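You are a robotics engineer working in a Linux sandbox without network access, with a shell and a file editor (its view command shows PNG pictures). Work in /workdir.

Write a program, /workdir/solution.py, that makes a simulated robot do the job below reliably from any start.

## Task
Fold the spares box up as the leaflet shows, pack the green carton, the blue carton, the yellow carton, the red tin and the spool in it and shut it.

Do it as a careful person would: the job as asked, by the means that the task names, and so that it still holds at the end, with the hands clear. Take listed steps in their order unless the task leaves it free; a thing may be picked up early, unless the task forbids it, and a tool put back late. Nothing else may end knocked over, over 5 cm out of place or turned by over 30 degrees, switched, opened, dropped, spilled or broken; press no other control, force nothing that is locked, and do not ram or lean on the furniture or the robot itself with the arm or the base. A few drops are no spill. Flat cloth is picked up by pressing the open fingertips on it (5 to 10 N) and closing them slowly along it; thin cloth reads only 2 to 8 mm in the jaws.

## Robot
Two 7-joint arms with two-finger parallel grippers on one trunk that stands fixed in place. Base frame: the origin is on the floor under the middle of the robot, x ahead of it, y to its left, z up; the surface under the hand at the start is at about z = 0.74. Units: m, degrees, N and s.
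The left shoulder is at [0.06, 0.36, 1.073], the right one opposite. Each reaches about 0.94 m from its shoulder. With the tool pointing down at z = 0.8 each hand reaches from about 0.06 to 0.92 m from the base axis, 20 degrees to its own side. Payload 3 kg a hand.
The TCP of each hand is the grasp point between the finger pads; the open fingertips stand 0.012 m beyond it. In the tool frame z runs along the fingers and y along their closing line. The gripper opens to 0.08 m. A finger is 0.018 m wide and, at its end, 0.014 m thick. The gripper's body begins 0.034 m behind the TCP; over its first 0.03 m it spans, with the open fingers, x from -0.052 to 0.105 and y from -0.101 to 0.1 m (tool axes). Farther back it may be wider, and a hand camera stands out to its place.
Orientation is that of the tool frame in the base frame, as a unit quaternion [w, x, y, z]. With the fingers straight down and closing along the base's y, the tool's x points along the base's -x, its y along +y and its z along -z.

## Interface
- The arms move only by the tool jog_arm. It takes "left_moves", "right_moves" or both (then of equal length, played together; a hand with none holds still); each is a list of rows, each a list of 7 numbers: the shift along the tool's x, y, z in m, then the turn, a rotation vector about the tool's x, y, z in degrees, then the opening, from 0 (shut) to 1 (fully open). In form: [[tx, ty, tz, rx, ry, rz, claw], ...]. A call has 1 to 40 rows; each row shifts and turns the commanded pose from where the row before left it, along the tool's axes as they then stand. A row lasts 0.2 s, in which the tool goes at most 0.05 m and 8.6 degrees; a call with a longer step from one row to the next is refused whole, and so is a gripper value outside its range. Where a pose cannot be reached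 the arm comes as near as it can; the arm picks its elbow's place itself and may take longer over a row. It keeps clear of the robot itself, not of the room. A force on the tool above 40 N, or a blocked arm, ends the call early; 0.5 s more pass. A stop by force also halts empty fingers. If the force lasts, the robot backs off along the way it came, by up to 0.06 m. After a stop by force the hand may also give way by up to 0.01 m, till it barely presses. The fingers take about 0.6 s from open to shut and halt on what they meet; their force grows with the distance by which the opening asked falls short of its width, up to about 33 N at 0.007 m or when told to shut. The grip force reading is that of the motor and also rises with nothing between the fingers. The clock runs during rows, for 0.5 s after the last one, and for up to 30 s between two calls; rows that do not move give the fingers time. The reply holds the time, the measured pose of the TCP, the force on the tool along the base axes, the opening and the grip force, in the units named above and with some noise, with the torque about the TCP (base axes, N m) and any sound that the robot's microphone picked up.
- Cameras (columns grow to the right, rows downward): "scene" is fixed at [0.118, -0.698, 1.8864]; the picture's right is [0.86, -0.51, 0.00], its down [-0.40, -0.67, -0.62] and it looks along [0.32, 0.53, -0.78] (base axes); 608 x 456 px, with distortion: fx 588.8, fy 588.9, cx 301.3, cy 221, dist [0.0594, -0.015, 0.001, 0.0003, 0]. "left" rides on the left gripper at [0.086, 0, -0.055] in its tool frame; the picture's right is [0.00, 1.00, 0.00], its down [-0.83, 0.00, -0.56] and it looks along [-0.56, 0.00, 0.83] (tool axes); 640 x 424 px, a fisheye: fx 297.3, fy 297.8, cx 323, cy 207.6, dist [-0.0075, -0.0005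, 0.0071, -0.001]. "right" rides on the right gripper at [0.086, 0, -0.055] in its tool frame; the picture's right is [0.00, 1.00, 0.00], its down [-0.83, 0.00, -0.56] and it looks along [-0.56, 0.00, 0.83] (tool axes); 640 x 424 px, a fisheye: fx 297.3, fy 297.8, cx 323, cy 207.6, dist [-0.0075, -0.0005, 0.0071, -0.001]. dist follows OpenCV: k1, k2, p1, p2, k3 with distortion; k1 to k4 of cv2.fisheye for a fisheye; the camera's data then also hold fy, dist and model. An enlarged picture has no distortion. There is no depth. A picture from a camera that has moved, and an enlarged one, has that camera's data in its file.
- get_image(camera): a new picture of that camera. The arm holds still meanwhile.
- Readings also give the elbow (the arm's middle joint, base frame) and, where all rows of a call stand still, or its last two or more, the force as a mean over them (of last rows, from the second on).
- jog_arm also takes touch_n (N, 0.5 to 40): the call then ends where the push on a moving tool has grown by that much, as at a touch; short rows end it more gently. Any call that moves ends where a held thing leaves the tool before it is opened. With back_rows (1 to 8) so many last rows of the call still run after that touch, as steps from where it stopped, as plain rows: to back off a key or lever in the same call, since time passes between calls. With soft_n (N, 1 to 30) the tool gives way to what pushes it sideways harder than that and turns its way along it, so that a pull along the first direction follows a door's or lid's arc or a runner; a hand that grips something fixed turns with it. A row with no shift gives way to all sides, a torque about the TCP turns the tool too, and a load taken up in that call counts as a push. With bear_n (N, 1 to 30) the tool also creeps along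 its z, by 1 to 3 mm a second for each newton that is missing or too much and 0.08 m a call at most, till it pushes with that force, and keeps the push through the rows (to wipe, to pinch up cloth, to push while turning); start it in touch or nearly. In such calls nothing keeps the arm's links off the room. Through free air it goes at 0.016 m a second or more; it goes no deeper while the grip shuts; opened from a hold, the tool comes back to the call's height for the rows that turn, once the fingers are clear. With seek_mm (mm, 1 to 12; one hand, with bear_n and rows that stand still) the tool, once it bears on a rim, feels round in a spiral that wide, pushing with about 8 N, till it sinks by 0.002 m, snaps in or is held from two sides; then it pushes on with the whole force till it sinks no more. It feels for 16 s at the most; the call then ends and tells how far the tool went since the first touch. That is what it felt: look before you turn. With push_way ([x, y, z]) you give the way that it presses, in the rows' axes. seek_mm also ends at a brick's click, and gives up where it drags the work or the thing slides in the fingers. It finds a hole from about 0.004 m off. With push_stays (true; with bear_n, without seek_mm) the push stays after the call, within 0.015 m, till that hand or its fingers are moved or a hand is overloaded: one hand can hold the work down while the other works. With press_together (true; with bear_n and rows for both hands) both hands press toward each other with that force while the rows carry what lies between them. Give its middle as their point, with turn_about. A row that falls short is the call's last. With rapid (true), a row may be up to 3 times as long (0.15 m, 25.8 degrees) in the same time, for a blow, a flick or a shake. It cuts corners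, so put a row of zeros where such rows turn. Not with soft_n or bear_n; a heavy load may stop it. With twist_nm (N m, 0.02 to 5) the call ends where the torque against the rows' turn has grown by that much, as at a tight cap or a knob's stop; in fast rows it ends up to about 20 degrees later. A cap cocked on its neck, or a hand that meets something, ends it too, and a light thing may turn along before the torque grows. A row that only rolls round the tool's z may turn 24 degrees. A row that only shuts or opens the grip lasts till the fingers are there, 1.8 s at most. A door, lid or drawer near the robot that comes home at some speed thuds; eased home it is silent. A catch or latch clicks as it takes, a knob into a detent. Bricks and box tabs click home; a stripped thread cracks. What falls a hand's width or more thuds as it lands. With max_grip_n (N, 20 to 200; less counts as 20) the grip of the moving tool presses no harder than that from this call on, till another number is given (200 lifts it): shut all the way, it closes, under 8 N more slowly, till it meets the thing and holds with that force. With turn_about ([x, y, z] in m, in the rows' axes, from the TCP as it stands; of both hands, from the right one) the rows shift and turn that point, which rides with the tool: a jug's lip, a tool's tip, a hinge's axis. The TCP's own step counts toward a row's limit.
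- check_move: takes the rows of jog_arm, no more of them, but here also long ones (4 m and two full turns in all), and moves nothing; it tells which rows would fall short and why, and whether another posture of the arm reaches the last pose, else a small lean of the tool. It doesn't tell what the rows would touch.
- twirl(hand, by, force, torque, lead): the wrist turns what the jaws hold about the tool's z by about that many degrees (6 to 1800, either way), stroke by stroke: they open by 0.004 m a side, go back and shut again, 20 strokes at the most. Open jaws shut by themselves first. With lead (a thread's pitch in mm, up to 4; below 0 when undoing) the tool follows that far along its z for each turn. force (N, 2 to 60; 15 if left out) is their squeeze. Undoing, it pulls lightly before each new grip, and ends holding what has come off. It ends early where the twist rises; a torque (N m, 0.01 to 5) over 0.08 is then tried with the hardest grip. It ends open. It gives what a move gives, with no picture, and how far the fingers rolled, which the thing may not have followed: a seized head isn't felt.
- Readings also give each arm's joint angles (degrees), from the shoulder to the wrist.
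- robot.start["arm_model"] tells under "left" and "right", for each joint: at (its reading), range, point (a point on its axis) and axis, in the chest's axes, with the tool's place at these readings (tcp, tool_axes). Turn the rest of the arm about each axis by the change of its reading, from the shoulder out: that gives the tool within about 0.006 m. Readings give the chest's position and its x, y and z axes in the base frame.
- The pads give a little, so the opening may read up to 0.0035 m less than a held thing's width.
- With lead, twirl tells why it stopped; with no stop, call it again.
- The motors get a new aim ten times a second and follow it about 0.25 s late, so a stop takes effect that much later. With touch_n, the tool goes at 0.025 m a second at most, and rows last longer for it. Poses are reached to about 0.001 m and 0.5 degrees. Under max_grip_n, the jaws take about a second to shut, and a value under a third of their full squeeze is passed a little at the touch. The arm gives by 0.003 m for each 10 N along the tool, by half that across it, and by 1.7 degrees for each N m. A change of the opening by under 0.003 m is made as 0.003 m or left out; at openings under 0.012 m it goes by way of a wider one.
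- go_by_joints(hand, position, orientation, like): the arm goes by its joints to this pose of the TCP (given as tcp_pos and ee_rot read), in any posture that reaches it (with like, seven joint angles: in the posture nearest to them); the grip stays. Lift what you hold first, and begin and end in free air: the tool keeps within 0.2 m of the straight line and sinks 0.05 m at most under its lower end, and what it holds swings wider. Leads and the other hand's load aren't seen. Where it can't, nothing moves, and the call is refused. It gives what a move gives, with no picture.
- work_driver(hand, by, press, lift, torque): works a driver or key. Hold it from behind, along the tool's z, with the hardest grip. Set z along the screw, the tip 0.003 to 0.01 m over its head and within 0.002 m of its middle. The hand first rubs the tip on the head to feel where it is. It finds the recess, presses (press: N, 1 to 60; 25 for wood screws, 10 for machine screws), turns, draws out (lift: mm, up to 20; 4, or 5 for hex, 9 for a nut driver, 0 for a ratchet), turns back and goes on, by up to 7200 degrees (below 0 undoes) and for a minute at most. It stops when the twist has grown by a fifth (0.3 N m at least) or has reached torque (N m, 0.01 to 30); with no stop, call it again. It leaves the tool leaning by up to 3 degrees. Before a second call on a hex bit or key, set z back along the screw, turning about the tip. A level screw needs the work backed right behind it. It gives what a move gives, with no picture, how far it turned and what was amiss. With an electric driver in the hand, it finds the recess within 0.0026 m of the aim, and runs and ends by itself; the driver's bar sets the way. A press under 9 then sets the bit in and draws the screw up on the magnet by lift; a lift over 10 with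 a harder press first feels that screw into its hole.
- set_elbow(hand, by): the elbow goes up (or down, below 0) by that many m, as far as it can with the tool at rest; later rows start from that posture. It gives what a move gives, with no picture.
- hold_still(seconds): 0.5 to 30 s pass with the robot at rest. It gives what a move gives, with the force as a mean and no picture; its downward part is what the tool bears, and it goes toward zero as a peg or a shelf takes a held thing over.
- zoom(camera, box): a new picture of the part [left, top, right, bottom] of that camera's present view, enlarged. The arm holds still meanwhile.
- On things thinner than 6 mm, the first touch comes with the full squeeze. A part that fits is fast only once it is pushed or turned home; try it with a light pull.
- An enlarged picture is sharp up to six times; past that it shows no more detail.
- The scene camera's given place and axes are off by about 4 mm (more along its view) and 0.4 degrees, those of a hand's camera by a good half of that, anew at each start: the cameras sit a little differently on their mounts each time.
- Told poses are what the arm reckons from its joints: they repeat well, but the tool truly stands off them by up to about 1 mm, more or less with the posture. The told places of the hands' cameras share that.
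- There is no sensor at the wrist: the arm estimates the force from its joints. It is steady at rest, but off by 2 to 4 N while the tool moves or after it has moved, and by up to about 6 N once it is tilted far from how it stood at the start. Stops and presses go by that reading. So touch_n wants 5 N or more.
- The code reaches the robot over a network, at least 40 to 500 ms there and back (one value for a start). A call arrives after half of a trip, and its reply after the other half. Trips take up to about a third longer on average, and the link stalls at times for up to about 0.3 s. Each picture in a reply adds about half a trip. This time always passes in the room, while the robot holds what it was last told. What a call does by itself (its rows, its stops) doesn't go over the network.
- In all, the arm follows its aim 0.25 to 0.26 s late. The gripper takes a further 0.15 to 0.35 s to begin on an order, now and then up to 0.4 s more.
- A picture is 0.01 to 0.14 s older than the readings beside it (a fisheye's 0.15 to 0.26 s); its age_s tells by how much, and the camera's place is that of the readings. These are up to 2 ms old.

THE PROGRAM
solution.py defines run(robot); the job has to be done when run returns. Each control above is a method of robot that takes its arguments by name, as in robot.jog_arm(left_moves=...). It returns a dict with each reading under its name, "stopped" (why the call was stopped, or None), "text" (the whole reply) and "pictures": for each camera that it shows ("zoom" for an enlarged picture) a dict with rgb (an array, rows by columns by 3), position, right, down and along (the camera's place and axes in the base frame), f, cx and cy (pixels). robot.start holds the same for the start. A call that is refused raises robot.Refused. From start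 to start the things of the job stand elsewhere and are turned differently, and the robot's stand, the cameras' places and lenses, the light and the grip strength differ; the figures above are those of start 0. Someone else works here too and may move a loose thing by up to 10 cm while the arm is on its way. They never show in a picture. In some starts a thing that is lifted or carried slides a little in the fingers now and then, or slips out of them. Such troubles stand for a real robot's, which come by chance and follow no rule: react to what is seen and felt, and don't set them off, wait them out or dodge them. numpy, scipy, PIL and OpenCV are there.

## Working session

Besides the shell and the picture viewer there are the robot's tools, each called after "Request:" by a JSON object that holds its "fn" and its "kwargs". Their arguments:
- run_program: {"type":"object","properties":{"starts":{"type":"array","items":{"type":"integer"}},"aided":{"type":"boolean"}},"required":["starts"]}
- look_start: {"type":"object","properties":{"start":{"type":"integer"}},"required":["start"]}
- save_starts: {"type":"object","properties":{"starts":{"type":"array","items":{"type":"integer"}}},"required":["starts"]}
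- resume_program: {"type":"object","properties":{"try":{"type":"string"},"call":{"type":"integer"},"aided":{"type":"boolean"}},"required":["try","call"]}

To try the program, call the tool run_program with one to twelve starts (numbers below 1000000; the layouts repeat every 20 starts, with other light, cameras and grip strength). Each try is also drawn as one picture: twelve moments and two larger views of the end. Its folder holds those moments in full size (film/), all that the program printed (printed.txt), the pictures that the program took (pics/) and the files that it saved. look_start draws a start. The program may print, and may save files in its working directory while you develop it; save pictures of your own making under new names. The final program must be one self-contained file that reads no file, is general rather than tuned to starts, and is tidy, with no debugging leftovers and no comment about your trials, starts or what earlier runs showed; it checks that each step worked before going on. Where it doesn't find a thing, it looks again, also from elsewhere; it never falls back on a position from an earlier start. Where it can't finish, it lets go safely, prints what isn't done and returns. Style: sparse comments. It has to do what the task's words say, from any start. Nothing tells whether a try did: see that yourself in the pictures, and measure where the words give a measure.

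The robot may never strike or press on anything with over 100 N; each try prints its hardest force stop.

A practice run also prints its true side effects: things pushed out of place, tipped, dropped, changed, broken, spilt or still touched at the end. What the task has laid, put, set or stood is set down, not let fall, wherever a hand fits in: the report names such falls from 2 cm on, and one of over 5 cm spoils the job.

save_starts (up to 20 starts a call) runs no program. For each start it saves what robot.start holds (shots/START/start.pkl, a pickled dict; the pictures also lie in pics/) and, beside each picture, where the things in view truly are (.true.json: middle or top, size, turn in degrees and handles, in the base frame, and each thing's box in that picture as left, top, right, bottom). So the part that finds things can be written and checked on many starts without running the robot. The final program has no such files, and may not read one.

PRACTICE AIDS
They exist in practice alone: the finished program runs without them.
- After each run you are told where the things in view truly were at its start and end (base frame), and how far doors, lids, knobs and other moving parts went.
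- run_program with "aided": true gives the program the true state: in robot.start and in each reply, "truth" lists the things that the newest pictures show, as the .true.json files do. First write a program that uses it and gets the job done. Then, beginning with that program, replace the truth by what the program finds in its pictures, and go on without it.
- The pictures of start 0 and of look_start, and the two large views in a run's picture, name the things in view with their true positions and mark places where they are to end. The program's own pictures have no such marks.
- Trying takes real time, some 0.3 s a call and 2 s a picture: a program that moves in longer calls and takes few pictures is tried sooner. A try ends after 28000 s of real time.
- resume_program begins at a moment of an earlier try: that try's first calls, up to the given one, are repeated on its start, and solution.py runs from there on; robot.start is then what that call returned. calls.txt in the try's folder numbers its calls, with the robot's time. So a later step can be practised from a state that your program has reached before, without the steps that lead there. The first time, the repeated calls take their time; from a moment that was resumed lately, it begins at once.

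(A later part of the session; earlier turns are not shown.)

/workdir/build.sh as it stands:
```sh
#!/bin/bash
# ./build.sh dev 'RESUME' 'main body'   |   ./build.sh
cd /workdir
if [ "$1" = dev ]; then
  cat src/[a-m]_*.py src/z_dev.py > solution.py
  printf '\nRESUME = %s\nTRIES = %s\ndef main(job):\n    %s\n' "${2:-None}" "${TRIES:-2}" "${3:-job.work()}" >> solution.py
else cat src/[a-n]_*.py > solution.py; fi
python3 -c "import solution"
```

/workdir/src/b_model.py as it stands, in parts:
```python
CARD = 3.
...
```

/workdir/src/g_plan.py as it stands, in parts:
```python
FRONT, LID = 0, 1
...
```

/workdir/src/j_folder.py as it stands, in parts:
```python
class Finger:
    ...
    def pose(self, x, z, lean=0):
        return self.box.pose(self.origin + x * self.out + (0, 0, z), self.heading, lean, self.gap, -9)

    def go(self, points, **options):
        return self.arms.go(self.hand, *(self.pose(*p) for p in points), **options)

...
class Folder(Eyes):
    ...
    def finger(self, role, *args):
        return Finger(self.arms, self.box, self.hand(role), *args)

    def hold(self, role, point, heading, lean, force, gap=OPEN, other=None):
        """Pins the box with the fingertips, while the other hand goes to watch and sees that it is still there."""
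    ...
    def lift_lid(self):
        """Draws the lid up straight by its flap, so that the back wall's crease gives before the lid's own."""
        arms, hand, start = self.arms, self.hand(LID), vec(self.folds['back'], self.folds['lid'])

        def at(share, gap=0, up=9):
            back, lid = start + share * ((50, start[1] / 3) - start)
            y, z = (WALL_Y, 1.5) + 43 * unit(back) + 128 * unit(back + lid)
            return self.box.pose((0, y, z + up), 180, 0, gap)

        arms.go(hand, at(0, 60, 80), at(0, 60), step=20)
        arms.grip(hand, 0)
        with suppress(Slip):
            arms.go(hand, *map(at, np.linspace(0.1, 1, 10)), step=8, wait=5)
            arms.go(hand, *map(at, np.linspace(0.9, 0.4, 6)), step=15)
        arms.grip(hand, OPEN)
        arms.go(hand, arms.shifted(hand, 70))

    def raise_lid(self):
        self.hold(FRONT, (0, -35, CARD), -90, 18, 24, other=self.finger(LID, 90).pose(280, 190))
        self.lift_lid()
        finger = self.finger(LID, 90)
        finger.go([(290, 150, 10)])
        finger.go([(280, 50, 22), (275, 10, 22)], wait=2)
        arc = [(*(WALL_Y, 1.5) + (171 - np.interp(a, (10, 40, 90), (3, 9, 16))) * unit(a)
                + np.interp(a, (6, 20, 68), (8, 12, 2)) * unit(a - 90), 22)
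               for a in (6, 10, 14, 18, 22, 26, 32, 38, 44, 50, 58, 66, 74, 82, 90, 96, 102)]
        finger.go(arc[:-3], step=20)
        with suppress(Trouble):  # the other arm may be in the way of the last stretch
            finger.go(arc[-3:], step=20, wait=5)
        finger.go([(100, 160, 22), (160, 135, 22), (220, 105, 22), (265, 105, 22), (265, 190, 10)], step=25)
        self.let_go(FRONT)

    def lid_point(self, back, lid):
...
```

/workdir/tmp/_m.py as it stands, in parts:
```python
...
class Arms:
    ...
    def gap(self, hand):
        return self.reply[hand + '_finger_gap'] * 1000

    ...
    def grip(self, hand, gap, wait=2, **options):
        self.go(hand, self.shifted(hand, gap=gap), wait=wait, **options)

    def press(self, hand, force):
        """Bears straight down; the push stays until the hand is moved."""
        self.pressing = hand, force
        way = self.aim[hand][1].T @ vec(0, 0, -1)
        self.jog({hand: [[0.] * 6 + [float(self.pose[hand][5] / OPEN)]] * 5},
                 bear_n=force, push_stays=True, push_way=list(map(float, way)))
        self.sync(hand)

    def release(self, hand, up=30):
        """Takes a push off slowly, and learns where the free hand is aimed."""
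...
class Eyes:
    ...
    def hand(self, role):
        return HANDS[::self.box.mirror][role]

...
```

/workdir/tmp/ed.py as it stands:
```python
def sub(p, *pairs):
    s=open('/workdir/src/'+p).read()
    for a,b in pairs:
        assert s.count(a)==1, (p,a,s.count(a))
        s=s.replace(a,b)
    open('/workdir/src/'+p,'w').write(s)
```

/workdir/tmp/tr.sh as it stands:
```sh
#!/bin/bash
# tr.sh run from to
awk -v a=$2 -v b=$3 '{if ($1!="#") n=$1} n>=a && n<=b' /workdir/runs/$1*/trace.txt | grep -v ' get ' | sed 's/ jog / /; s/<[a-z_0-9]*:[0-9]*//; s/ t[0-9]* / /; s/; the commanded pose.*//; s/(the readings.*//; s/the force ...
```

Request:
{"fn": "resume_program", "kwargs": {"try": "098_start115", "call": 488, "aided": true}}

```text
start 115: the program ran to its end; ended at 973 s after 114 calls; force stops 1, the hardest at 40 N; side effects: none; picture: runs/099_start115/film.png
truly, at the start (base frame, m): spares box middle [0.591, 0.009, 0.741], turned 154.0 degrees; green carton middle [0.607, 0.412, 0.757], turned 93.0 degrees; spares box inside top [0.591, 0.007, 0.743], turned 154.0 degrees; blue carton middle [0.687, 0.417, 0.757], turned 93.0 degrees; yellow carton middle [0.762, 0.42, 0.756], turned 93.0 degrees; red tin middle [0.498, -0.405, 0.755], turned 95.0 degrees; spool middle [0.598, -0.396, 0.756], turned 95.0 degrees; spares box left lid wing middle [0.606, -0.197, 0.741], turned to 0.0 degrees (shut 90.0, open 0.0); spares box lid middle [0.514, -0.15, 0.741], turned to -0.0 degrees (shut 90.0, open 0.0); spares box lid flap middle [0.479, -0.223, 0.741], turned to 0.0 degrees (shut 90.0, open 0.0); spares box left back ear middle [0.654, -0.122, 0.741], turned to 0.0 degrees (shut 90.0, open 0.0); spares box back wall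 middle [0.552, -0.073, 0.741], turned to -0.0 degrees (shut 90.0, open 0.0); spares box right front ear middle [0.53, 0.141, 0.741], turned to -0.0 degrees (shut 90.0, open 0.0); spares box right lid wing middle [0.42, -0.107, 0.741], turned to 0.0 degrees (shut 90.0, open 0.0); spares box inner wall middle [0.653, 0.135, 0.741], turned to -0.0 degrees (shut 90.0, open 0.0); grey spares tray middle [0.682, 0.416, 0.747], turned 93.0 degrees
truly, at the end (base frame, m): green carton middle [0.607, 0.412, 0.757], turned 93.0 degrees; spares box inside top [0.603, 0.038, 0.743], turned 149.0 degrees; blue carton middle [0.687, 0.417, 0.757], turned 93.0 degrees; yellow carton middle [0.762, 0.42, 0.756], turned 93.0 degrees; red tin middle [0.498, -0.405, 0.755], turned 95.0 degrees; spool middle [0.598, -0.396, 0.756], turned 95.0 degrees; spares box wall top middle [0.638, 0.096, 0.785], turned to 88.4 degrees (shut 90.0, open 0.0); spares box lid middle [0.601, 0.033, 0.782], turned to 95.4 degrees (shut 90.0, open 0.0); spares box inner wall middle [0.636, 0.093, 0.764], turned to 90.8 degrees (shut 90.0, open 0.0); spares box front wall middle [0.64, 0.099, 0.763], turned to 89.3 degrees (shut 90.0, open 0.0); spares box lid flap middle [0.634, 0.089, 0.761], turned to 84.0 degrees (shut 90.0, open 0.0); spares box right lid wing middle [0.526, 0.08, 0.765], turned to 88.5 degrees (shut 90.0, open 0.0); spares box right side middle [0.525, 0.086, 0.763], turned to 89.6 degrees (shut 90.0, open 0.0); spares box left side middle [0.683, -0.007, 0.763], turned to 89.6 degrees (shut 90.0, open 0.0); spares box back wall middle [0.569, -0.021, 0.763], turned to 87.2 degrees (shut 90.0, open 0.0); spares box leaflet middle [0.912, -0.01, 0.873], turned -110.0 degrees
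truly, parts that move: spares box left lid wing turns from 90 (shut) to 0 (open) degrees: 0 at the start, 0 to 168 on the way, 89.1 at the end; spares box lid turns from 90 (shut) to 0 (open) degrees: -0 at the start, -1.9 to 95.4 on the way, 95.4 at the end; spares box lid flap turns from 90 (shut) to 0 (open) degrees: 0 at the start, 0 to 107.1 on the way, 84 at the end; spares box left back ear turns from 90 (shut) to 0 (open) degrees: 0 at the start, -27.9 to 154.1 on the way, 89.4 at the end; spares box back wall turns from 90 (shut) to 0 (open) degrees: -0 at the start, -0.5 to 90.6 on the way, 87.2 at the end; spares box right front ear turns from 90 (shut) to 0 (open) degrees: -0 at the start, -27.9 to 158.9 on the way, 89.5 at the end; spares box right lid wing turns from 90 (shut) to 0 (open) degrees: 0 at the start, 0 to 166.5 on the way, 88.5 at the end; spares box inner wall turns from 90 (shut) to 0 (open) degrees: -0 at the start, -0 to 108.7 on the way, 90.8 at the end
raise the back wall: stopped in row 1 (left hand): the force on the tool passed its limit at 40 N (the readings are from after the stop); the commanded pose is now the measured one
  at call 502
517 again: raise the back wall {'bac': 1, 'lid': -1, 'fla': 45, 'nw': 89, 'fw': 89}
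DONE 602
```

```bash
cd /workdir; tmp/tr.sh 099_start115 489 560 220
```

```text
489 watch:929 l[-0.2,-34.0,251.7] e[-0.2,1.0,-0.3] F[0,0,0] g80 r[0.6,213.6,252.0] e[0.6,-1.4,0.0] F[2,1,0] g80 | fro=89 top=88 inn=91 fla=52 ns=89 nfe=90 nbe=83 nw=89 fs=89 ffe=90 fbe=80 fw=89 box[-2,-2,-0]
490 watch:929 l[-0.2,-34.2,251.7] e[-0.2,0.8,-0.3] F[0,0,0] g80 r[0.7,213.6,252.0] e[0.7,-1.4,0.0] F[2,1,0] g80 | box[-2,-2,-0]
   # look 2 fit 0.49  err [-2.1 -0.1  0.4] []
   # raise the back wall
493 hold:1102 l[-0.7,-29.6,252.6] e[-0.7,0.6,0.6] F[0,0,0] g80 r[1.4,288.1,252.0] e[1.4,-0.9,0.0] F[2,-1,1] g80 | box[-2,-1,-0]
494 set spread:222
495 hold:1102 l[-0.1,-31.0,91.1] e[-0.1,-0.8,-1.1] F[1,0,-1] g80 r[1.9,288.2,203.1] e[1.9,-0.8,0.1] F[2,-1,2] g80 | box[-2,-1,-0]
496 hold:1103 l[0.4,-30.8,20.5] e[0.4,-0.7,-0.7] F[0,0,-1] g80 | box[-2,-1,-0]
497 hold:1105 l[-0.1,-30.7,17.2] e[-0.1,-0.6,1.0] F[2,0,2] g80 | box[-2,-1,-0]
498 press:254 l[-0.3,-30.7,16.7] e[-0.3,-0.6,0.5] F[10,0,21] g80 | box[-2,-1,-0]
499 confirm:992 r[1.0,287.6,202.8] e[1.0,-1.4,-0.2] F[3,0,2] g80 | box[-2,-1,-0]
   # confirm 0.39 [ 0.4 -0.5  0. ]
501 lift_lid:1292 r[-0.3,239.2,22.7] e[-0.3,-0.8,0.2] F[1,-1,2] g60 | box[-2,-1,-0]
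502 lift_lid:1293 r[-0.2,239.1,28.2] e[-0.2,-0.9,5.7] F[1,1,4] g3 | fla=90 box[-3,-1,-0] STOP stopped in row 1 (left hand): passed its limit at 40 N 
503 release:262 r[-0.3,239.8,51.3] e[-0.1,0.7,-1.9] F[1,-4,-2] g3 | lid=4 fla=81 box[-3,1,-0]
504 withdraw:1604 r[-15.5,260.9,111.9] e[1.9,-3.6,0.6] F[6,-15,-6] g4 | lid=-1 fla=72 box[-12,27,2] tilt18
505 release:262 l[-1.4,-26.6,41.0] e[-0.0,5.3,-1.1] F[-3,10,-1] g79 | fla=79 box[-12,26,2] tilt16
506 withdraw:1604 l[15.9,-56.6,101.5] e[0.2,-5.3,0.5] F[0,0,0] g80 | fla=46 box[37,-17,-3] STOP stopped in row 2 (right hand): the held thing left the tool
507 set spread:222
508 watch:929 l[-0.3,-34.4,252.1] e[-0.3,0.6,0.1] F[2,0,-1] g80 r[0.0,216.0,251.5] e[0.0,1.0,-0.5] F[0,2,2] g80 | box[37,-17,-3]
509 set spread:222
510 set spread:222
511 watch:929 l[-0.1,-34.7,252.3] e[-0.1,0.3,0.3] F[1,1,0] g80 r[0.5,215.2,251.5] e[0.5,0.2,-0.5] F[2,0,1] g80 | box[37,-17,-3]
514 watch:929 l[0.4,-35.3,251.7] e[0.4,-0.3,-0.3] F[0,1,-2] g80 r[0.3,215.8,251.5] e[0.3,0.8,-0.5] F[1,-1,0] g80 | box[-1,-1,0]
515 watch:929 l[0.3,-34.8,251.8] e[0.3,0.2,-0.2] F[1,1,-2] g80 r[0.0,216.0,251.5] e[0.0,1.0,-0.5] F[0,0,1] g80 | box[-1,-1,0]
   # look 4 fit 0.50 fla=45 err [-1.3 -0.  -0.2] []
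   # raise the back wall
518 hold:1102 l[-0.6,-30.2,252.1] e[-0.6,-0.1,0.1] F[1,0,0] g80 r[0.4,289.7,251.8] e[0.4,0.7,-0.2] F[2,1,-1] g80 | box[-1,-1,0]
519 set spread:222
520 hold:1102 l[0.3,-29.7,91.3] e[0.3,0.5,-0.9] F[0,0,-1] g80 r[0.3,289.7,203.0] e[0.3,0.7,0.0] F[1,0,3] g80 | box[-1,-1,0]
521 hold:1103 l[0.4,-29.5,20.5] e[0.4,0.6,-0.7] F[1,0,0] g80 | box[-1,-1,0]
522 hold:1105 l[0.2,-29.9,17.2] e[0.2,0.3,1.0] F[1,0,2] g80 | box[-1,-1,0]
523 press:254 l[0.1,-29.9,16.7] e[0.1,0.3,0.5] F[8,1,22] g80 | nbe=82 box[-1,-1,0]
524 confirm:992 r[-0.4,289.3,202.9] e[-0.4,0.3,-0.1] F[2,0,3] g80 | box[-2,-1,0]
   # confirm 0.42 [ 0.2 -2.   0. ]
526 lift_lid:1292 r[0.6,241.7,21.9] e[0.6,1.7,-0.9] F[3,-1,3] g60 | box[-2,-1,0]
527 lift_lid:1293 r[0.2,239.2,23.2] e[0.2,-0.8,0.4] F[3,-3,1] g3 | fla=89 box[-2,-1,0]
528 lift_lid:1295 r[-0.3,179.7,152.0] e[-0.3,0.3,-1.1] F[1,0,-6] g3 | lid=12 fla=38 box[-2,-1,0]
529 lift_lid:1296 r[-0.1,228.8,81.8] e[-0.1,-0.9,0.9] F[1,-7,-1] g3 | lid=4 fla=68 box[-2,-1,0]
530 lift_lid:1297 r[-0.1,229.4,81.9] e[-0.1,-0.3,1.0] F[2,-1,0] g80 | fla=53 box[-2,-1,0]
531 lift_lid:1298 r[0.1,231.0,150.8] e[0.1,1.3,-0.1] F[2,0,-1] g80 | box[-2,-1,0]
532 raise_lid:1304 r[-0.5,301.6,160.8] e[-0.5,0.6,-0.5] F[1,-2,0] g80 | box[-2,-1,0]
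533 raise_lid:1305 r[-0.1,289.2,18.6] e[-0.1,1.3,-0.2] F[3,2,1] g80 | box[-2,-1,0]
534 raise_lid:1309 r[-0.2,106.7,163.5] e[-0.2,1.1,-1.1] F[1,0,1] g80 | lid=15 box[-2,-1,0]
535 raise_lid:1311 r[-0.2,52.0,161.4] e[-0.2,0.4,-0.9] F[2,3,3] g80 | bac=91 box[-2,-1,0]
536 raise_lid:1312 r[-0.4,277.3,201.2] e[-0.4,1.4,-0.1] F[3,0,0] g80 | bac=40 box[-3,-1,0]
537 release:262 l[1.1,-30.0,26.3] e[1.0,-0.1,-10.4] F[1,1,0] g80 | box[-2,-1,0]
538 let_go:1114 l[0.5,-30.0,81.2] e[-0.6,0.0,-0.1] F[0,0,-1] g80 | nbe=84 box[-2,-1,0]
539 watch:929 l[-0.5,-36.0,251.8] e[-0.5,-1.0,-0.2] F[1,1,0] g80 r[-0.3,215.1,251.2] e[-0.3,0.1,-0.8] F[1,3,2] g80 | lid=4 box[-2,-1,0]
540 set spread:222
541 watch:929 l[0.4,-35.4,251.8] e[0.4,-0.4,-0.2] F[0,0,-1] g80 r[-0.7,215.2,251.2] e[-0.7,0.2,-0.8] F[1,2,2] g80 | box[-2,-1,0]
   # look 2 fit 0.53 bac=39 lid=4 fla=49 err [-2.3 -0.6  0. ] []
544 watch:929 l[0.6,-54.9,252.0] e[0.6,0.1,0.0] F[1,1,-1] g80 r[-0.6,195.6,251.1] e[-0.6,0.6,-0.9] F[1,2,-1] g80 | box[-1,-2,-0]
545 watch:929 l[0.7,-54.8,252.1] e[0.7,0.2,0.1] F[1,1,-1] g80 r[-0.6,195.6,251.1] e[-0.6,0.6,-0.9] F[1,2,-1] g80 | box[-1,-2,-0]
   # look 2 fit 0.53  err [-2.4 -0.7 -0.1] []
   # shut the lid
   # slide [594.  59. 142.] [603.  42. 149.]
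548 park:209 r[-57.6,291.6,269.7] e[0.1,-0.4,-0.3] F[2,1,1] g80 | box[-1,-2,0]
549 park:209 r[-114.6,389.2,269.6] e[0.7,0.2,-0.4] F[2,-1,-1] g80 | box[-1,-2,0]
550 park:209 r[-172.8,486.3,269.8] e[-0.0,0.2,-0.2] F[3,0,1] g80 | fbe=84 box[-1,-2,0]
551 set spread:222
552 park:209 r[-173.2,487.0,270.2] e[-0.5,0.9,0.2] F[1,-1,0] g80 | box[-1,-2,0]
553 slide:1133 l[0.8,-64.9,252.6] e[0.8,0.6,0.6] F[1,1,-1] g30 | box[-1,-2,0]
554 set spread:222
555 slide:1133 l[-0.0,-65.6,114.9] e[-0.0,-0.1,-0.1] F[1,2,1] g30 | box[-1,-2,0]
556 lead:1129 l[-0.4,-66.1,43.7] e[-0.4,-0.6,-0.3] F[1,0,0] g30 | box[-1,-2,0]
557 lead:1129 l[-0.4,-66.1,43.8] e[-0.4,-0.6,-0.2] F[1,0,-1] g10 | box[-1,1,0]
558 lead:1129 l[-0.5,-66.8,44.1] e[-0.5,-1.3,0.1] F[1,-1,0] g10 | box[-1,-0,0]
559 lead:1129 l[-0.2,-66.5,45.4] e[-0.2,-1.0,-0.6] F[1,-1,-1] g31 | box[-2,-1,0]
560 lead:1129 l[-0.0,-66.2,114.6] e[-0.0,-0.7,-0.4] F[1,1,-1] g31 | box[-2,-1,0]
```

```bash
cd /workdir; cp -r src old/src_ctx10; cat > tmp/e1.py <<'EOF'
import sys; sys.path.insert(0,'tmp')
from ed import sub
sub('j_folder.py',
("""        arms.grip(hand, 0)
        with suppress(Slip):
            arms.go(hand, *map(at, np.linspace(0.1, 1, 10)), step=8, wait=5)
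""","""        arms.grip(hand, 0)
        arms.press(self.hand(FRONT), 24)
        with suppress(Slip):
            arms.go(hand, *map(at, np.linspace(0.1, 1, 10)), step=8, wait=5)
"""),
("self.hold(FRONT, (0, -35, CARD), -90, 18, 24, other=self.finger(LID, 90).pose(280, 190))","self.hold(FRONT, (0, -35, CARD), -90, 18, 8, other=self.finger(LID, 90).pose(280, 190))"))
sub('m_job.py',
("""            with suppress(Trouble):
                self.arms.release(hand, 25)
""","""            with suppress(Trouble):
                if self.arms.gap(hand) < 15:
                    self.arms.grip(hand, 25)
                self.arms.release(hand, 25)
"""))
EOF
python3 tmp/e1.py; TRIES=3 ./build.sh dev '("098_start115",488)' "job.step('raise the back wall', (-90, 90, 240), 'back', lambda: job.folds['back'] > 18, job.raise_lid)"; cat src/b_model.py | head -60
```

```text
CARD = 3.
SIDE_X, WALL_Y, WING_X, LID_Y, FLAP_Y, EAR_Y = 91.5, 69., 86.5, 112., 240., 65.7


def blank_panels():
    """name: (parent, a point of the hinge, the way out from the hinge, outline when flat)"""
    def both(*half):
        return list(half) + [(-x, y) for x, y in half[::-1]]

    panels = {
        'floor': (None, None, None, both((SIDE_X, -WALL_Y), (SIDE_X, WALL_Y))),
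        'front': ('floor', (0, -WALL_Y), (0, -1), both((92, -112), (92, -WALL_Y))),
        'top': ('front', (0, -112), (0, -1), both((88, -119), (88, -112))),
        'inner': ('top', (0, -119), (0, -1),
                  both((33, -159.3), (35, -162.2), (65, -162.2), (67, -159.3), (85.2, -159.3), (88, -119))),
        'back': ('floor', (0, WALL_Y), (0, 1), both((91, WALL_Y), (91, LID_Y))),
        'lid': ('back', (0, LID_Y), (0, 1), both((WING_X, LID_Y), (WING_X, FLAP_Y))),
        'flap': ('lid', (0, FLAP_Y), (0, 1), both((81.5, FLAP_Y), (70, 274)))}
    for name, s in (('near', 1), ('far', -1)):
        for part, parent, hinge, way, outline in (
                ('side', 'floor', (SIDE_X, 0), (1, 0), [(SIDE_X, -EAR_Y), (133.3, -EAR_Y), (133.3, EAR_Y), (SIDE_X, EAR_Y)]),
                ('front ear', name + ' side', (0, -EAR_Y), (0, -1),
                 [(93.5, -121.3), (121.5, -121.3), (131.5, -102), (131.5, -EAR_Y), (93.5, -EAR_Y)]),
                ('back ear', name + ' side', (0, EAR_Y), (0, 1),
                 [(93.5, EAR_Y), (131.5, EAR_Y), (131.5, 96), (121.5, 116.5), (93.5, 116.5)]),
                ('wing', 'lid', (WING_X, 0), (1, 0),
                 [(WING_X, 119), (102, 126), (114, 140), (120.8, 157), (120.8, 219.5), (WING_X, 232.5)])):
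            flip = vec(s, 1)
            panels[f'{name} {part}'] = (parent, hinge * flip, way * flip, (outline * flip)[::s])
    return {name: (p, h, w, np.array(o, float)) for name, (p, h, w, o) in panels.items()}


PANELS = blank_panels()
SLOTS = [((s * 32, -62.75), (s * 68, -62.75)) for s in (1, -1)]


def panel_frames(folds):
    """For each panel the turn and shift that take it from the flat blank into the box's axes."""
    frames = {}
    for name, (parent, hinge, way, _) in PANELS.items():
        if parent is None:
            frames[name] = np.eye(3), np.zeros(3)
            continue
        R, t = frames[parent]
        turn, pivot = spin((way[1], -way[0], 0), folds.get(name, 0)), vec(*hinge, CARD / 2)
        frames[name] = R @ turn, t + R @ (pivot - turn @ pivot)
    return frames


def lifted(points, z):
    points = np.asarray(points, float)
    return np.concatenate([points, np.broadcast_to(z, points.shape[:-1])[..., None]], -1)


def panel_chart():
    """The flat blank at 1 mm a cell, each cell holding its panel's number."""
    chart = np.full((600, 300), NOTHING, np.int16)
    for i, (*_, outline) in enumerate(PANELS.values()):
```

Request:
{"fn": "resume_program", "kwargs": {"try": "098_start115", "call": 488, "aided": true}}

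```text
start 115: the program ran to its end; ended at 834 s after 31 calls; force stops 0; side effects: none; picture: runs/100_start115/film.png
truly, at the start (base frame, m): spares box middle [0.591, 0.009, 0.741], turned 154.0 degrees; green carton middle [0.607, 0.412, 0.757], turned 93.0 degrees; spares box inside top [0.591, 0.007, 0.743], turned 154.0 degrees; blue carton middle [0.687, 0.417, 0.757], turned 93.0 degrees; yellow carton middle [0.762, 0.42, 0.756], turned 93.0 degrees; red tin middle [0.498, -0.405, 0.755], turned 95.0 degrees; spool middle [0.598, -0.396, 0.756], turned 95.0 degrees; spares box left lid wing middle [0.606, -0.197, 0.741], turned to 0.0 degrees (shut 90.0, open 0.0); spares box lid middle [0.514, -0.15, 0.741], turned to -0.0 degrees (shut 90.0, open 0.0); spares box lid flap middle [0.479, -0.223, 0.741], turned to 0.0 degrees (shut 90.0, open 0.0); spares box left back ear middle [0.654, -0.122, 0.741], turned to 0.0 degrees (shut 90.0, open 0.0); spares box back wall middle [0.552, -0.073, 0.741], turned to -0.0 degrees (shut 90.0, open 0.0); spares box right front ear middle [0.53, 0.141, 0.741], turned to -0.0 degrees (shut 90.0, open 0.0); spares box right lid wing middle [0.42, -0.107, 0.741], turned to 0.0 degrees (shut 90.0, open 0.0); spares box inner wall middle [0.653, 0.135, 0.741], turned to -0.0 degrees (shut 90.0, open 0.0); grey spares tray middle [0.682, 0.416, 0.747], turned 93.0 degrees
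truly, at the end (base frame, m): spares box middle [0.618, 0.024, 0.741], turned 145.0 degrees; green carton middle [0.607, 0.412, 0.757], turned 93.0 degrees; spares box inside top [0.617, 0.023, 0.743], turned 145.0 degrees; blue carton middle [0.687, 0.417, 0.757], turned 93.0 degrees; yellow carton middle [0.762, 0.42, 0.756], turned 93.0 degrees; red tin middle [0.498, -0.405, 0.755], turned 95.0 degrees; spool middle [0.598, -0.396, 0.756], turned 95.0 degrees; spares box lid flap middle [0.506, -0.139, 0.87], turned to 52.5 degrees (shut 90.0, open 0.0); spares box lid middle [0.533, -0.1, 0.811], turned to 1.9 degrees (shut 90.0, open 0.0); spares box right lid wing middle [0.466, -0.043, 0.825], turned to 89.0 degrees (shut 90.0, open 0.0); spares box left lid wing middle [0.61, -0.142, 0.825], turned to 89.5 degrees (shut 90.0, open 0.0); spares box wall top middle [0.656, 0.079, 0.785], turned to 88.0 degrees (shut 90.0, open 0.0); spares box inner wall middle [0.654, 0.076, 0.764], turned to 91.0 degrees (shut 90.0, open 0.0); spares box front wall middle [0.658, 0.082, 0.763], turned to 89.3 degrees (shut 90.0, open 0.0); spares box right side middle [0.543, 0.076, 0.763], turned to 89.0 degrees (shut 90.0, open 0.0); spares box left side middle [0.694, -0.028, 0.763], turned to 88.9 degrees (shut 90.0, open 0.0)
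truly, parts that move: spares box left lid wing turns from 90 (shut) to 0 (open) degrees: 0 at the start, 0 to 89.6 on the way, 89.5 at the end; spares box lid turns from 90 (shut) to 0 (open) degrees: -0 at the start, -0 to 15.4 on the way, 1.9 at the end; spares box lid flap turns from 90 (shut) to 0 (open) degrees: 0 at the start, 0 to 89.2 on the way, 52.5 at the end; spares box left back ear turns from 90 (shut) to 0 (open) degrees: 0 at the start, 0 to 84.4 on the way, 84.3 at the end; spares box back wall turns from 90 (shut) to 0 (open) degrees: -0 at the start, -0 to 90.6 on the way, 39.2 at the end; spares box right front ear turns from 90 (shut) to 0 (open) degrees: -0 at the start, -0 to -0 on the way, -0 at the end; spares box right lid wing turns from 90 (shut) to 0 (open) degrees: 0 at the start, 0 to 89 on the way, 89 at the end; spares box inner wall turns from 90 (shut) to 0 (open) degrees: -0 at the start, -0 to 91 on the way, 91 at the end
DONE 519
```

```bash
cd /workdir; tmp/tr.sh 100_start115 497 520 200; TRIES=3 ./build.sh dev '("098_start115",509)' "job.step('raise the back wall', (-90, 90, 240), 'back', lambda: job.folds['back'] > 18, job.raise_lid); job.shut()"
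```

```text
497 hold:1105 l[-1.2,-30.0,17.3] e[-1.2,0.2,1.1] F[0,0,2] g80 | box[-2,-2,-0]
498 press:254 l[-1.2,-29.9,17.2] e[-1.2,0.3,1.0] F[2,0,7] g80 | box[-2,-2,-0]
499 confirm:992 r[1.6,288.3,203.2] e[1.6,-0.7,0.2] F[3,0,2] g80 | box[-2,-2,-0]
   # confirm 0.39 [ 0.1 -0.1  0. ]
501 lift_lid:1292 r[0.7,239.9,22.4] e[0.7,-0.1,-0.1] F[3,0,1] g60 | box[-2,-2,-0]
502 lift_lid:1293 r[1.2,238.8,23.2] e[1.2,-1.2,0.7] F[2,-1,1] g3 | fla=89 box[-2,-2,-0]
503 press:254 l[-1.3,-29.6,16.9] e[-0.1,0.3,-0.3] F[7,0,22] g80 | box[-2,-2,-0]
504 lift_lid:1296 r[0.8,178.5,152.4] e[0.8,-0.4,-1.1] F[1,-1,-5] g3 | bac=42 lid=11 fla=38 box[-3,-1,-0]
505 lift_lid:1297 r[0.8,228.7,81.9] e[0.8,-1.0,0.9] F[0,-4,-1] g3 | lid=2 fla=68 box[-3,-1,-0]
506 lift_lid:1298 r[0.9,228.4,81.8] e[0.9,-1.3,0.8] F[2,0,2] g80 | lid=0 fla=53 box[-3,-1,-0]
507 lift_lid:1299 r[1.1,229.1,151.6] e[1.1,-0.5,0.6] F[1,1,-1] g80 | bac=15 box[-3,-1,-0]
508 raise_lid:1305 r[1.2,299.9,161.8] e[1.2,-1.1,0.5] F[1,-1,2] g80 | box[-3,-1,-0]
509 raise_lid:1306 r[1.0,287.3,19.0] e[1.0,-0.5,0.2] F[4,0,1] g80 | box[-3,-1,-0]
510 raise_lid:1310 r[0.1,104.6,165.1] e[0.1,-0.9,0.5] F[2,3,0] g80 | bac=74 lid=11 box[-3,-1,-0]
511 raise_lid:1312 r[-0.2,50.4,162.6] e[-0.2,-1.2,0.3] F[1,3,0] g80 | bac=91 lid=15 box[-3,-1,-0]
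512 raise_lid:1313 r[0.5,275.3,201.7] e[0.5,-0.6,0.4] F[2,0,0] g80 | bac=40 fbe=84 box[-3,-1,-0]
513 release:262 l[-0.6,-29.4,24.6] e[0.7,0.2,-12.3] F[0,-1,-1] g80 | box[-2,-1,-0]
514 let_go:1114 l[-0.3,-28.9,80.8] e[0.3,0.4,1.2] F[0,0,0] g80 | box[-2,-1,-0]
515 watch:929 l[-0.3,-33.4,252.8] e[-0.3,1.6,0.8] F[0,1,-1] g80 r[0.6,215.0,252.7] e[0.6,0.0,0.7] F[1,0,-1] g80 | lid=2 box[-2,-1,-0]
516 set spread:222
517 watch:929 l[-0.1,-35.7,252.3] e[-0.1,-0.7,0.3] F[0,1,-1] g80 r[1.4,214.0,252.4] e[1.4,-1.0,0.4] F[1,2,0] g80 | box[-2,-1,-0]
   # look 2 fit 0.53 bac=40 fbe=83 err [-1.6  0.1  0.5] []
```

Request:
{"fn": "resume_program", "kwargs": {"try": "098_start115", "call": 509, "aided": true}}

```text
start 115: the program ran to its end; ended at 980 s after 85 calls; force stops 0; side effects: none; picture: runs/101_start115/film.png
truly, at the start (base frame, m): spares box middle [0.591, 0.009, 0.741], turned 154.0 degrees; green carton middle [0.607, 0.412, 0.757], turned 93.0 degrees; spares box inside top [0.591, 0.007, 0.743], turned 154.0 degrees; blue carton middle [0.687, 0.417, 0.757], turned 93.0 degrees; yellow carton middle [0.762, 0.42, 0.756], turned 93.0 degrees; red tin middle [0.498, -0.405, 0.755], turned 95.0 degrees; spool middle [0.598, -0.396, 0.756], turned 95.0 degrees; spares box left lid wing middle [0.606, -0.197, 0.741], turned to 0.0 degrees (shut 90.0, open 0.0); spares box lid middle [0.514, -0.15, 0.741], turned to -0.0 degrees (shut 90.0, open 0.0); spares box lid flap middle [0.479, -0.223, 0.741], turned to 0.0 degrees (shut 90.0, open 0.0); spares box left back ear middle [0.654, -0.122, 0.741], turned to 0.0 degrees (shut 90.0, open 0.0); spares box back wall middle [0.552, -0.073, 0.741], turned to -0.0 degrees (shut 90.0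, open 0.0); spares box right front ear middle [0.53, 0.141, 0.741], turned to -0.0 degrees (shut 90.0, open 0.0); spares box right lid wing middle [0.42, -0.107, 0.741], turned to 0.0 degrees (shut 90.0, open 0.0); spares box inner wall middle [0.653, 0.135, 0.741], turned to -0.0 degrees (shut 90.0, open 0.0); grey spares tray middle [0.682, 0.416, 0.747], turned 93.0 degrees
truly, at the end (base frame, m): spares box middle [0.619, 0.023, 0.741], turned 146.0 degrees; green carton middle [0.607, 0.412, 0.757], turned 93.0 degrees; spares box inside top [0.618, 0.022, 0.743], turned 146.0 degrees; blue carton middle [0.687, 0.417, 0.757], turned 93.0 degrees; yellow carton middle [0.762, 0.42, 0.756], turned 93.0 degrees; red tin middle [0.498, -0.405, 0.755], turned 95.0 degrees; spool middle [0.598, -0.396, 0.756], turned 95.0 degrees; spares box lid flap middle [0.503, -0.146, 0.85], turned to 52.1 degrees (shut 90.0, open 0.0); spares box lid middle [0.529, -0.108, 0.79], turned to 35.3 degrees (shut 90.0, open 0.0); spares box wall top middle [0.656, 0.078, 0.785], turned to 88.0 degrees (shut 90.0, open 0.0); spares box right lid wing middle [0.461, -0.052, 0.804], turned to 88.9 degrees (shut 90.0, open 0.0); spares box left lid wing middle [0.605, -0.15, 0.804], turned to 89.5 degrees (shut 90.0, open 0.0); spares box inner wall middle [0.654, 0.075, 0.764], turned to 91.1 degrees (shut 90.0, open 0.0); spares box front wall middle [0.658, 0.081, 0.763], turned to 89.3 degrees (shut 90.0, open 0.0); spares box right side middle [0.543, 0.075, 0.763], turned to 89.0 degrees (shut 90.0, open 0.0); spares box left side middle [0.694, -0.029, 0.763], turned to 88.9 degrees (shut 90.0, open 0.0)
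truly, parts that move: spares box left lid wing turns from 90 (shut) to 0 (open) degrees: 0 at the start, 0 to 89.6 on the way, 89.5 at the end; spares box lid turns from 90 (shut) to 0 (open) degrees: -0 at the start, -0 to 85.9 on the way, 35.3 at the end; spares box lid flap turns from 90 (shut) to 0 (open) degrees: 0 at the start, 0 to 57.2 on the way, 52.1 at the end; spares box left back ear turns from 90 (shut) to 0 (open) degrees: 0 at the start, 0 to 80.9 on the way, 80.9 at the end; spares box back wall turns from 90 (shut) to 0 (open) degrees: -0 at the start, -0 to 27.2 on the way, 7 at the end; spares box right front ear turns from 90 (shut) to 0 (open) degrees: -0 at the start, -0 to -0 on the way, -0 at the end; spares box right lid wing turns from 90 (shut) to 0 (open) degrees: 0 at the start, 0 to 89 on the way, 88.9 at the end; spares box inner wall turns from 90 (shut) to 0 (open) degrees: -0 at the start, -0 to 91.1 on the way, 91.1 at the end
540 again: raise the back wall {'bac': 6, 'lid': 34, 'fla': 50, 'nw': 89, 'fw': 90}
567 again: raise the back wall {'bac': 7, 'lid': 35, 'fla': 50, 'nw': 90, 'fw': 90}
GAVE UP could not raise the back wall
```

```bash
cd /workdir; tmp/tr.sh 101_start115 520 566 200
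```

```text
520 confirm:992 r[1.9,288.2,203.8] e[1.9,-0.8,0.8] F[2,0,2] g80 | box[-1,-1,0]
   # confirm 0.41 [ 0.4 -1.4  0. ]
522 lift_lid:1292 r[1.5,205.9,112.6] e[1.5,-0.7,0.4] F[1,1,1] g60 | box[-1,-1,0]
523 lift_lid:1293 r[0.8,205.7,113.2] e[0.8,-1.0,1.0] F[2,1,0] g3 | lid=38 fla=48 box[-1,-1,0]
524 press:254 l[-1.1,-29.8,16.8] e[-0.4,0.1,-0.3] F[6,1,21] g80 | box[-1,-1,0]
525 lift_lid:1296 r[0.9,155.0,167.8] e[0.9,-0.9,-1.1] F[-3,-1,-5] g3 | bac=27 fla=23 box[-1,-1,-1] tilt2
526 lift_lid:1297 r[0.9,188.9,137.9] e[0.9,-1.5,0.2] F[1,-3,-1] g3 | bac=19 lid=33 fla=38 box[-3,-1,-1]
527 lift_lid:1298 r[1.3,189.4,138.3] e[1.3,-1.0,0.6] F[1,-1,1] g80 | lid=36 fla=40 box[-3,-1,-1]
528 lift_lid:1299 r[0.5,189.0,207.8] e[0.5,-1.4,0.1] F[4,1,-1] g80 | bac=10 box[-3,-1,-1]
529 raise_lid:1305 r[1.0,300.6,161.7] e[1.0,-0.3,0.4] F[2,0,0] g80 | box[-3,-1,-1]
530 raise_lid:1306 r[1.0,286.5,18.7] e[1.0,-1.3,-0.1] F[2,-2,0] g80 | box[-3,-1,-1]
531 raise_lid:1310 r[0.4,104.6,164.8] e[0.4,-0.9,0.2] F[2,2,2] g80 | bac=19 lid=73 fla=47 box[-3,-1,-1]
532 raise_lid:1312 r[-0.7,50.2,162.6] e[-0.7,-1.3,0.3] F[2,3,3] g80 | bac=22 lid=85 fla=51 box[-3,-1,-1]
533 raise_lid:1313 r[0.8,275.0,201.2] e[0.8,-0.9,-0.1] F[2,-1,2] g80 | bac=7 box[-3,-1,0]
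534 release:262 l[-0.8,-29.3,24.5] e[0.3,0.4,-12.3] F[0,1,-1] g80 | box[-1,-1,0]
535 let_go:1114 l[-0.1,-30.0,79.5] e[0.7,-0.7,0.0] F[0,0,0] g80 | box[-1,-1,0]
536 watch:929 l[1.0,-35.7,252.9] e[1.0,-0.7,0.9] F[1,2,-1] g80 r[0.9,214.2,252.1] e[0.9,-0.8,0.1] F[2,0,3] g80 | lid=33 box[-1,-1,0]
537 set spread:222
538 watch:929 l[-0.1,-34.8,251.4] e[-0.1,0.2,-0.6] F[0,0,-1] g80 r[1.3,213.5,252.0] e[1.3,-1.5,0.0] F[3,1,3] g80 | box[-1,-1,0]
   # look 2 fit 0.52 lid=34 err [-1.9 -0.6 -0.3] []
   # raise the back wall
541 hold:1102 l[-0.1,-30.3,251.3] e[-0.1,-0.2,-0.7] F[0,0,0] g80 r[1.7,287.5,252.8] e[1.7,-1.5,0.8] F[1,-3,-2] g80 | box[-1,-2,0]
542 set spread:222
543 hold:1102 l[-0.1,-30.5,92.4] e[-0.1,-0.3,0.2] F[0,0,-1] g80 r[1.6,288.1,203.7] e[1.6,-0.9,0.7] F[1,-1,2] g80 | box[-1,-2,0]
544 hold:1103 l[-0.6,-30.2,21.2] e[-0.6,-0.0,0.0] F[0,1,0] g80 | box[-1,-2,0]
545 hold:1105 l[-0.6,-30.6,17.4] e[-0.6,-0.5,1.2] F[-1,1,2] g80 | box[-1,-2,0]
546 press:254 l[-0.6,-30.6,17.2] e[-0.6,-0.5,1.0] F[2,1,8] g80 | box[-1,-2,0]
547 confirm:992 r[1.5,287.9,203.8] e[1.5,-1.1,0.8] F[2,0,1] g80 | box[-1,-2,0]
   # confirm 0.43 [-0.1 -1.2  0. ]
549 lift_lid:1292 r[1.3,208.5,111.0] e[1.3,-1.3,1.6] F[1,1,3] g60 | box[-1,-2,0]
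550 lift_lid:1293 r[1.0,208.3,110.7] e[1.0,-1.5,1.3] F[2,2,3] g3 | lid=35 box[-1,-2,0]
551 press:254 l[-1.0,-30.6,16.9] e[-0.4,-0.0,-0.3] F[4,0,22] g80 | box[-1,-2,0]
552 lift_lid:1296 r[0.3,156.6,168.9] e[0.3,-1.5,1.2] F[2,-2,-7] g3 | bac=27 lid=37 fla=23 box[-3,-1,0] tilt3
553 lift_lid:1297 r[1.1,190.9,137.5] e[1.1,-2.3,1.8] F[2,-5,-2] g3 | bac=21 lid=29 fla=39 box[-2,-1,-1]
554 lift_lid:1298 r[1.5,191.9,137.2] e[1.5,-1.3,1.5] F[2,-1,1] g80 | lid=36 box[-2,-1,-1]
555 lift_lid:1299 r[0.8,191.5,206.3] e[0.8,-1.6,0.6] F[4,1,2] g80 | bac=10 box[-2,-1,-1]
556 raise_lid:1305 r[1.1,299.5,161.4] e[1.1,-1.5,0.1] F[2,0,2] g80 | box[-3,-1,0]
557 raise_lid:1306 r[0.8,285.9,19.3] e[0.8,-1.9,0.5] F[1,0,1] g80 | box[-3,-1,0]
558 raise_lid:1310 r[0.0,104.0,165.1] e[0.0,-1.5,0.5] F[1,3,-1] g80 | bac=19 lid=73 fla=46 box[-3,-0,0]
559 raise_lid:1312 r[-0.1,49.7,163.2] e[-0.1,-1.8,0.9] F[1,0,2] g80 | bac=21 lid=86 fla=52 box[-3,-0,0]
560 raise_lid:1313 r[0.6,274.7,201.9] e[0.6,-1.3,0.6] F[0,0,-1] g80 | bac=7 box[-3,-0,0]
561 release:262 l[-0.1,-30.6,25.4] e[0.9,-0.0,-11.5] F[1,0,-1] g80 | box[-2,-1,0]
562 let_go:1114 l[-0.2,-30.9,80.4] e[-0.1,-0.3,0.0] F[1,0,-2] g80 | box[-2,-1,0]
563 watch:929 l[-1.6,-34.7,252.0] e[-1.6,0.3,0.0] F[2,2,0] g80 r[0.8,214.3,252.5] e[0.8,-0.7,0.5] F[2,0,3] g80 | lid=34 box[-2,-1,0]
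564 set spread:222
565 watch:929 l[-0.0,-34.7,251.7] e[-0.0,0.3,-0.3] F[1,2,0] g80 r[0.8,214.2,252.5] e[0.8,-0.8,0.5] F[2,0,3] g80 | box[-2,-1,0]
```

```bash
cd /workdir; cat > tmp/e1.py <<'EOF'
import sys; sys.path.insert(0,'tmp')
from ed import sub
sub('j_folder.py',
("((50, start[1] / 3) - start)","((68, start[1] / 3) - start)"),
("""        with suppress(Slip):
            arms.go(hand, *map(at, np.linspace(0.1, 1, 10)), step=8, wait=5)
            arms.go(hand, *map(at, np.linspace(0.9, 0.4, 6)), step=15)
""","""        with suppress(Trouble):
            arms.go(hand, *map(at, np.linspace(0.1, 1, 10)), step=8, wait=5)
        with suppress(Slip):
            arms.go(hand, *map(at, np.linspace(0.8, 0.45, 4)), step=15)
"""))
EOF
python3 tmp/e1.py; TRIES=3 ./build.sh dev '("098_start115",488)' "job.step('raise the back wall', (-90, 90, 240), 'back', lambda: job.folds['back'] > 18, job.raise_lid)"
```

```text
(no output)
```

Request:
{"fn": "resume_program", "kwargs": {"try": "098_start115", "call": 488, "aided": true}}

```text
start 115: the program ran to its end; ended at 835 s after 31 calls; force stops 0; side effects: none; picture: runs/102_start115/film.png
truly, at the start (base frame, m): spares box middle [0.591, 0.009, 0.741], turned 154.0 degrees; green carton middle [0.607, 0.412, 0.757], turned 93.0 degrees; spares box inside top [0.591, 0.007, 0.743], turned 154.0 degrees; blue carton middle [0.687, 0.417, 0.757], turned 93.0 degrees; yellow carton middle [0.762, 0.42, 0.756], turned 93.0 degrees; red tin middle [0.498, -0.405, 0.755], turned 95.0 degrees; spool middle [0.598, -0.396, 0.756], turned 95.0 degrees; spares box left lid wing middle [0.606, -0.197, 0.741], turned to 0.0 degrees (shut 90.0, open 0.0); spares box lid middle [0.514, -0.15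, 0.741], turned to -0.0 degrees (shut 90.0, open 0.0); spares box lid flap middle [0.479, -0.223, 0.741], turned to 0.0 degrees (shut 90.0, open 0.0); spares box left back ear middle [0.654, -0.122, 0.741], turned to 0.0 degrees (shut 90.0, open 0.0); spares box back wall middle [0.552, -0.073, 0.741], turned to -0.0 degrees (shut 90.0, open 0.0); spares box right front ear middle [0.53, 0.141, 0.741], turned to -0.0 degrees (shut 90.0, open 0.0); spares box right lid wing middle [0.42, -0.107, 0.741], turned to 0.0 degrees (shut 90.0, open 0.0); spares box inner wall middle [0.653, 0.135, 0.741], turned to -0.0 degrees (shut 90.0, open 0.0); grey spares tray middle [0.682, 0.416, 0.747], turned 93.0 degrees
truly, at the end (base frame, m): spares box middle [0.618, 0.024, 0.741], turned 145.0 degrees; green carton middle [0.607, 0.412, 0.757], turned 93.0 degrees; spares box inside top [0.617, 0.022, 0.743], turned 145.0 degrees; blue carton middle [0.687, 0.417, 0.757], turned 93.0 degrees; yellow carton middle [0.762, 0.42, 0.756], turned 93.0 degrees; red tin middle [0.498, -0.405, 0.755], turned 95.0 degrees; spool middle [0.598, -0.396, 0.756], turned 95.0 degrees; spares box lid flap middle [0.506, -0.139, 0.871], turned to 50.7 degrees (shut 90.0, open 0.0); spares box lid middle [0.533, -0.1, 0.811], turned to 2.1 degrees (shut 90.0, open 0.0); spares box right lid wing middle [0.466, -0.043, 0.825], turned to 89.0 degrees (shut 90.0, open 0.0); spares box left lid wing middle [0.609, -0.142, 0.825], turned to 89.5 degrees (shut 90.0, open 0.0); spares box wall top middle [0.655, 0.078, 0.785], turned to 88.0 degrees (shut 90.0, open 0.0); spares box inner wall middle [0.653, 0.075, 0.764], turned to 91.0 degrees (shut 90.0, open 0.0); spares box front wall middle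 [0.657, 0.081, 0.763], turned to 89.3 degrees (shut 90.0, open 0.0); spares box right side middle [0.542, 0.076, 0.763], turned to 89.0 degrees (shut 90.0, open 0.0); spares box left side middle [0.694, -0.028, 0.763], turned to 88.9 degrees (shut 90.0, open 0.0)
truly, parts that move: spares box left lid wing turns from 90 (shut) to 0 (open) degrees: 0 at the start, 0 to 89.6 on the way, 89.5 at the end; spares box lid turns from 90 (shut) to 0 (open) degrees: -0 at the start, -0 to 15.4 on the way, 2.1 at the end; spares box lid flap turns from 90 (shut) to 0 (open) degrees: 0 at the start, 0 to 89.4 on the way, 50.7 at the end; spares box left back ear turns from 90 (shut) to 0 (open) degrees: 0 at the start, 0 to 84.4 on the way, 84.3 at the end; spares box back wall turns from 90 (shut) to 0 (open) degrees: -0 at the start, -0 to 90.6 on the way, 39.4 at the end; spares box right front ear turns from 90 (shut) to 0 (open) degrees: -0 at the start, -0 to -0 on the way, -0 at the end; spares box right lid wing turns from 90 (shut) to 0 (open) degrees: 0 at the start, 0 to 89 on the way, 89 at the end; spares box inner wall turns from 90 (shut) to 0 (open) degrees: -0 at the start, -0 to 91 on the way, 91 at the end
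DONE 519
```

```bash
cd /workdir; tmp/tr.sh 102_start115 500 520 200
```

```text
   # confirm 0.40 [ 0.2 -0.5  0. ]
501 lift_lid:1292 r[0.7,239.6,22.1] e[0.7,-0.4,-0.4] F[3,-1,-1] g60 | box[-2,-1,-0]
502 lift_lid:1293 r[1.1,239.7,22.6] e[1.1,-0.3,0.1] F[2,-1,0] g3 | fla=89 box[-2,-1,-0]
503 press:254 l[-0.4,-30.8,16.9] e[-0.4,0.2,-0.2] F[9,2,22] g80 | box[-2,-1,-0]
504 lift_lid:1296 r[0.8,132.7,180.6] e[0.8,-0.3,-0.4] F[-1,2,-1] g3 | bac=61 lid=9 fla=20 box[-2,-1,-0]
505 lift_lid:1298 r[1.2,215.7,110.1] e[1.2,-0.5,0.6] F[1,-1,2] g3 | lid=2 fla=58 box[-2,-1,-0]
506 lift_lid:1299 r[0.3,215.8,109.8] e[0.3,-0.4,0.3] F[1,0,2] g80 | lid=0 fla=51 box[-2,-1,-0]
507 lift_lid:1300 r[1.1,216.2,180.0] e[1.1,-0.0,0.5] F[2,-1,1] g80 | bac=24 box[-2,-1,-0]
508 raise_lid:1306 r[1.5,300.6,161.9] e[1.5,-0.4,0.6] F[3,0,1] g80 | box[-2,-1,-0]
509 raise_lid:1307 r[0.8,287.7,19.2] e[0.8,-0.1,0.4] F[1,1,2] g80 | box[-3,0,-0]
510 raise_lid:1311 r[0.1,105.5,164.6] e[0.1,-0.0,0.0] F[1,3,0] g80 | bac=75 lid=9 box[-4,-0,-0]
511 raise_lid:1313 r[-0.4,51.1,162.8] e[-0.4,-0.5,0.5] F[2,2,1] g80 | bac=91 lid=15 box[-4,-0,-0]
512 raise_lid:1314 r[0.6,275.4,201.1] e[0.6,-0.5,-0.2] F[2,0,-1] g80 | bac=40 fbe=84 box[-4,-0,-0]
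513 release:262 l[-0.0,-30.5,24.6] e[0.3,0.2,-12.3] F[0,0,-1] g80 | box[-2,-1,-0]
514 let_go:1114 l[0.3,-30.7,79.7] e[0.3,-0.1,0.1] F[1,0,-2] g80 | box[-2,-1,-0]
515 watch:929 l[-0.4,-33.8,251.9] e[-0.4,1.2,-0.1] F[0,1,-1] g80 r[0.2,214.7,251.9] e[0.2,-0.3,-0.1] F[2,2,1] g80 | lid=2 box[-2,-1,-0]
516 set spread:222
517 watch:929 l[0.3,-34.9,252.9] e[0.3,0.1,0.9] F[1,1,-2] g80 r[0.8,213.8,251.9] e[0.8,-1.2,-0.1] F[1,1,1] g80 | box[-2,-1,-0]
   # look 2 fit 0.53 bac=39 err [-2.1 -0.4  0.5] []
```

```bash
cd /workdir; tmp/tr.sh 098_start114 596 700 330 | grep -v "set spread" | cut -c1-330 | grep -E "#|carry|pick|STOP|set_down" | head -50
```

```text
   # look 2 fit 0.53 fbe=87 err [-1.6  0.4  0.4] []
   # find red tin 1 (44, 44, 22) local [-205.  520.    0.] err [-0.8  1.1] 1 z15 tilt0
611 pick:1494 r[-204.6,520.6,73.7] e[0.3,0.4,0.7] F[-1,1,-1] g70 | box[-2,-0,-0]
612 pick:1495 r[-204.8,520.7,23.2] e[0.1,0.6,0.2] F[-1,1,1] g70 | box[-2,-0,-0]
613 pick:1498 r[-204.9,520.6,23.4] e[0.0,0.5,0.4] F[-1,1,1] g70 | box[-2,-0,-0]
614 pick:1499 r[-204.9,520.6,23.5] e[0.0,0.5,0.5] F[-1,1,1] g43 | box[-2,-0,-0]
   # route -205,520,44,38 -174,452,59,44 -144,383,59,51 -113,315,44,57 -83,246,184,64 -52,178,184,70 -22,109,120,77 9,41,120,83 39,-28,76,90
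615 carry:1511 r[-204.8,520.7,44.4] e[0.1,0.6,0.4] F[-1,1,-1] g43 | box[-2,-0,-0]
616 carry:1512 r[-160.8,420.6,59.5] e[-199.8,448.6,-18.5] F[-1,2,0] g33 | box[-2,-0,-0] STOP stopped in row 7 (right hand): the held thing left the tool
   # look 2 fit 0.52  err [-1.5  0.2  0.4] []
   # find red tin 2 (44, 44, 22) local [-171.  467.    0.] err [-1.7  0.2] -48 z25 tilt38
642 pick:1494 r[-170.8,466.8,73.1] e[0.3,0.2,0.1] F[0,0,-1] g70 | box[-1,-1,-0]
643 pick:1495 r[-170.7,466.3,22.7] e[0.3,-0.4,-0.3] F[-1,0,0] g70 | box[-1,-1,-0]
644 pick:1498 r[-170.7,466.5,22.9] e[0.4,-0.2,-0.1] F[-1,0,0] g70 | box[-1,-1,-0]
645 pick:1499 r[-170.7,466.5,22.9] e[0.4,-0.2,-0.1] F[-1,0,0] g43 | box[-1,-1,-0]
   # route -171,467,59,113 -141,396,59,109 -111,325,44,106 -81,255,120,103 -51,184,184,100 -21,113,120,96 9,43,120,93 39,-28,76,90
646 carry:1511 r[-171.0,466.8,59.0] e[0.0,0.1,0.0] F[-1,1,-2] g43 | box[-1,-1,-0]
647 carry:1512 r[-62.5,209.6,184.9] e[-101.5,237.6,106.9] F[-1,1,-1] g27 | box[-1,-1,1] STOP stopped in row 20 (right hand): the held thing left the tool
   # look 2 fit 0.52  err [-1.3  0.2 -0.2] []
```

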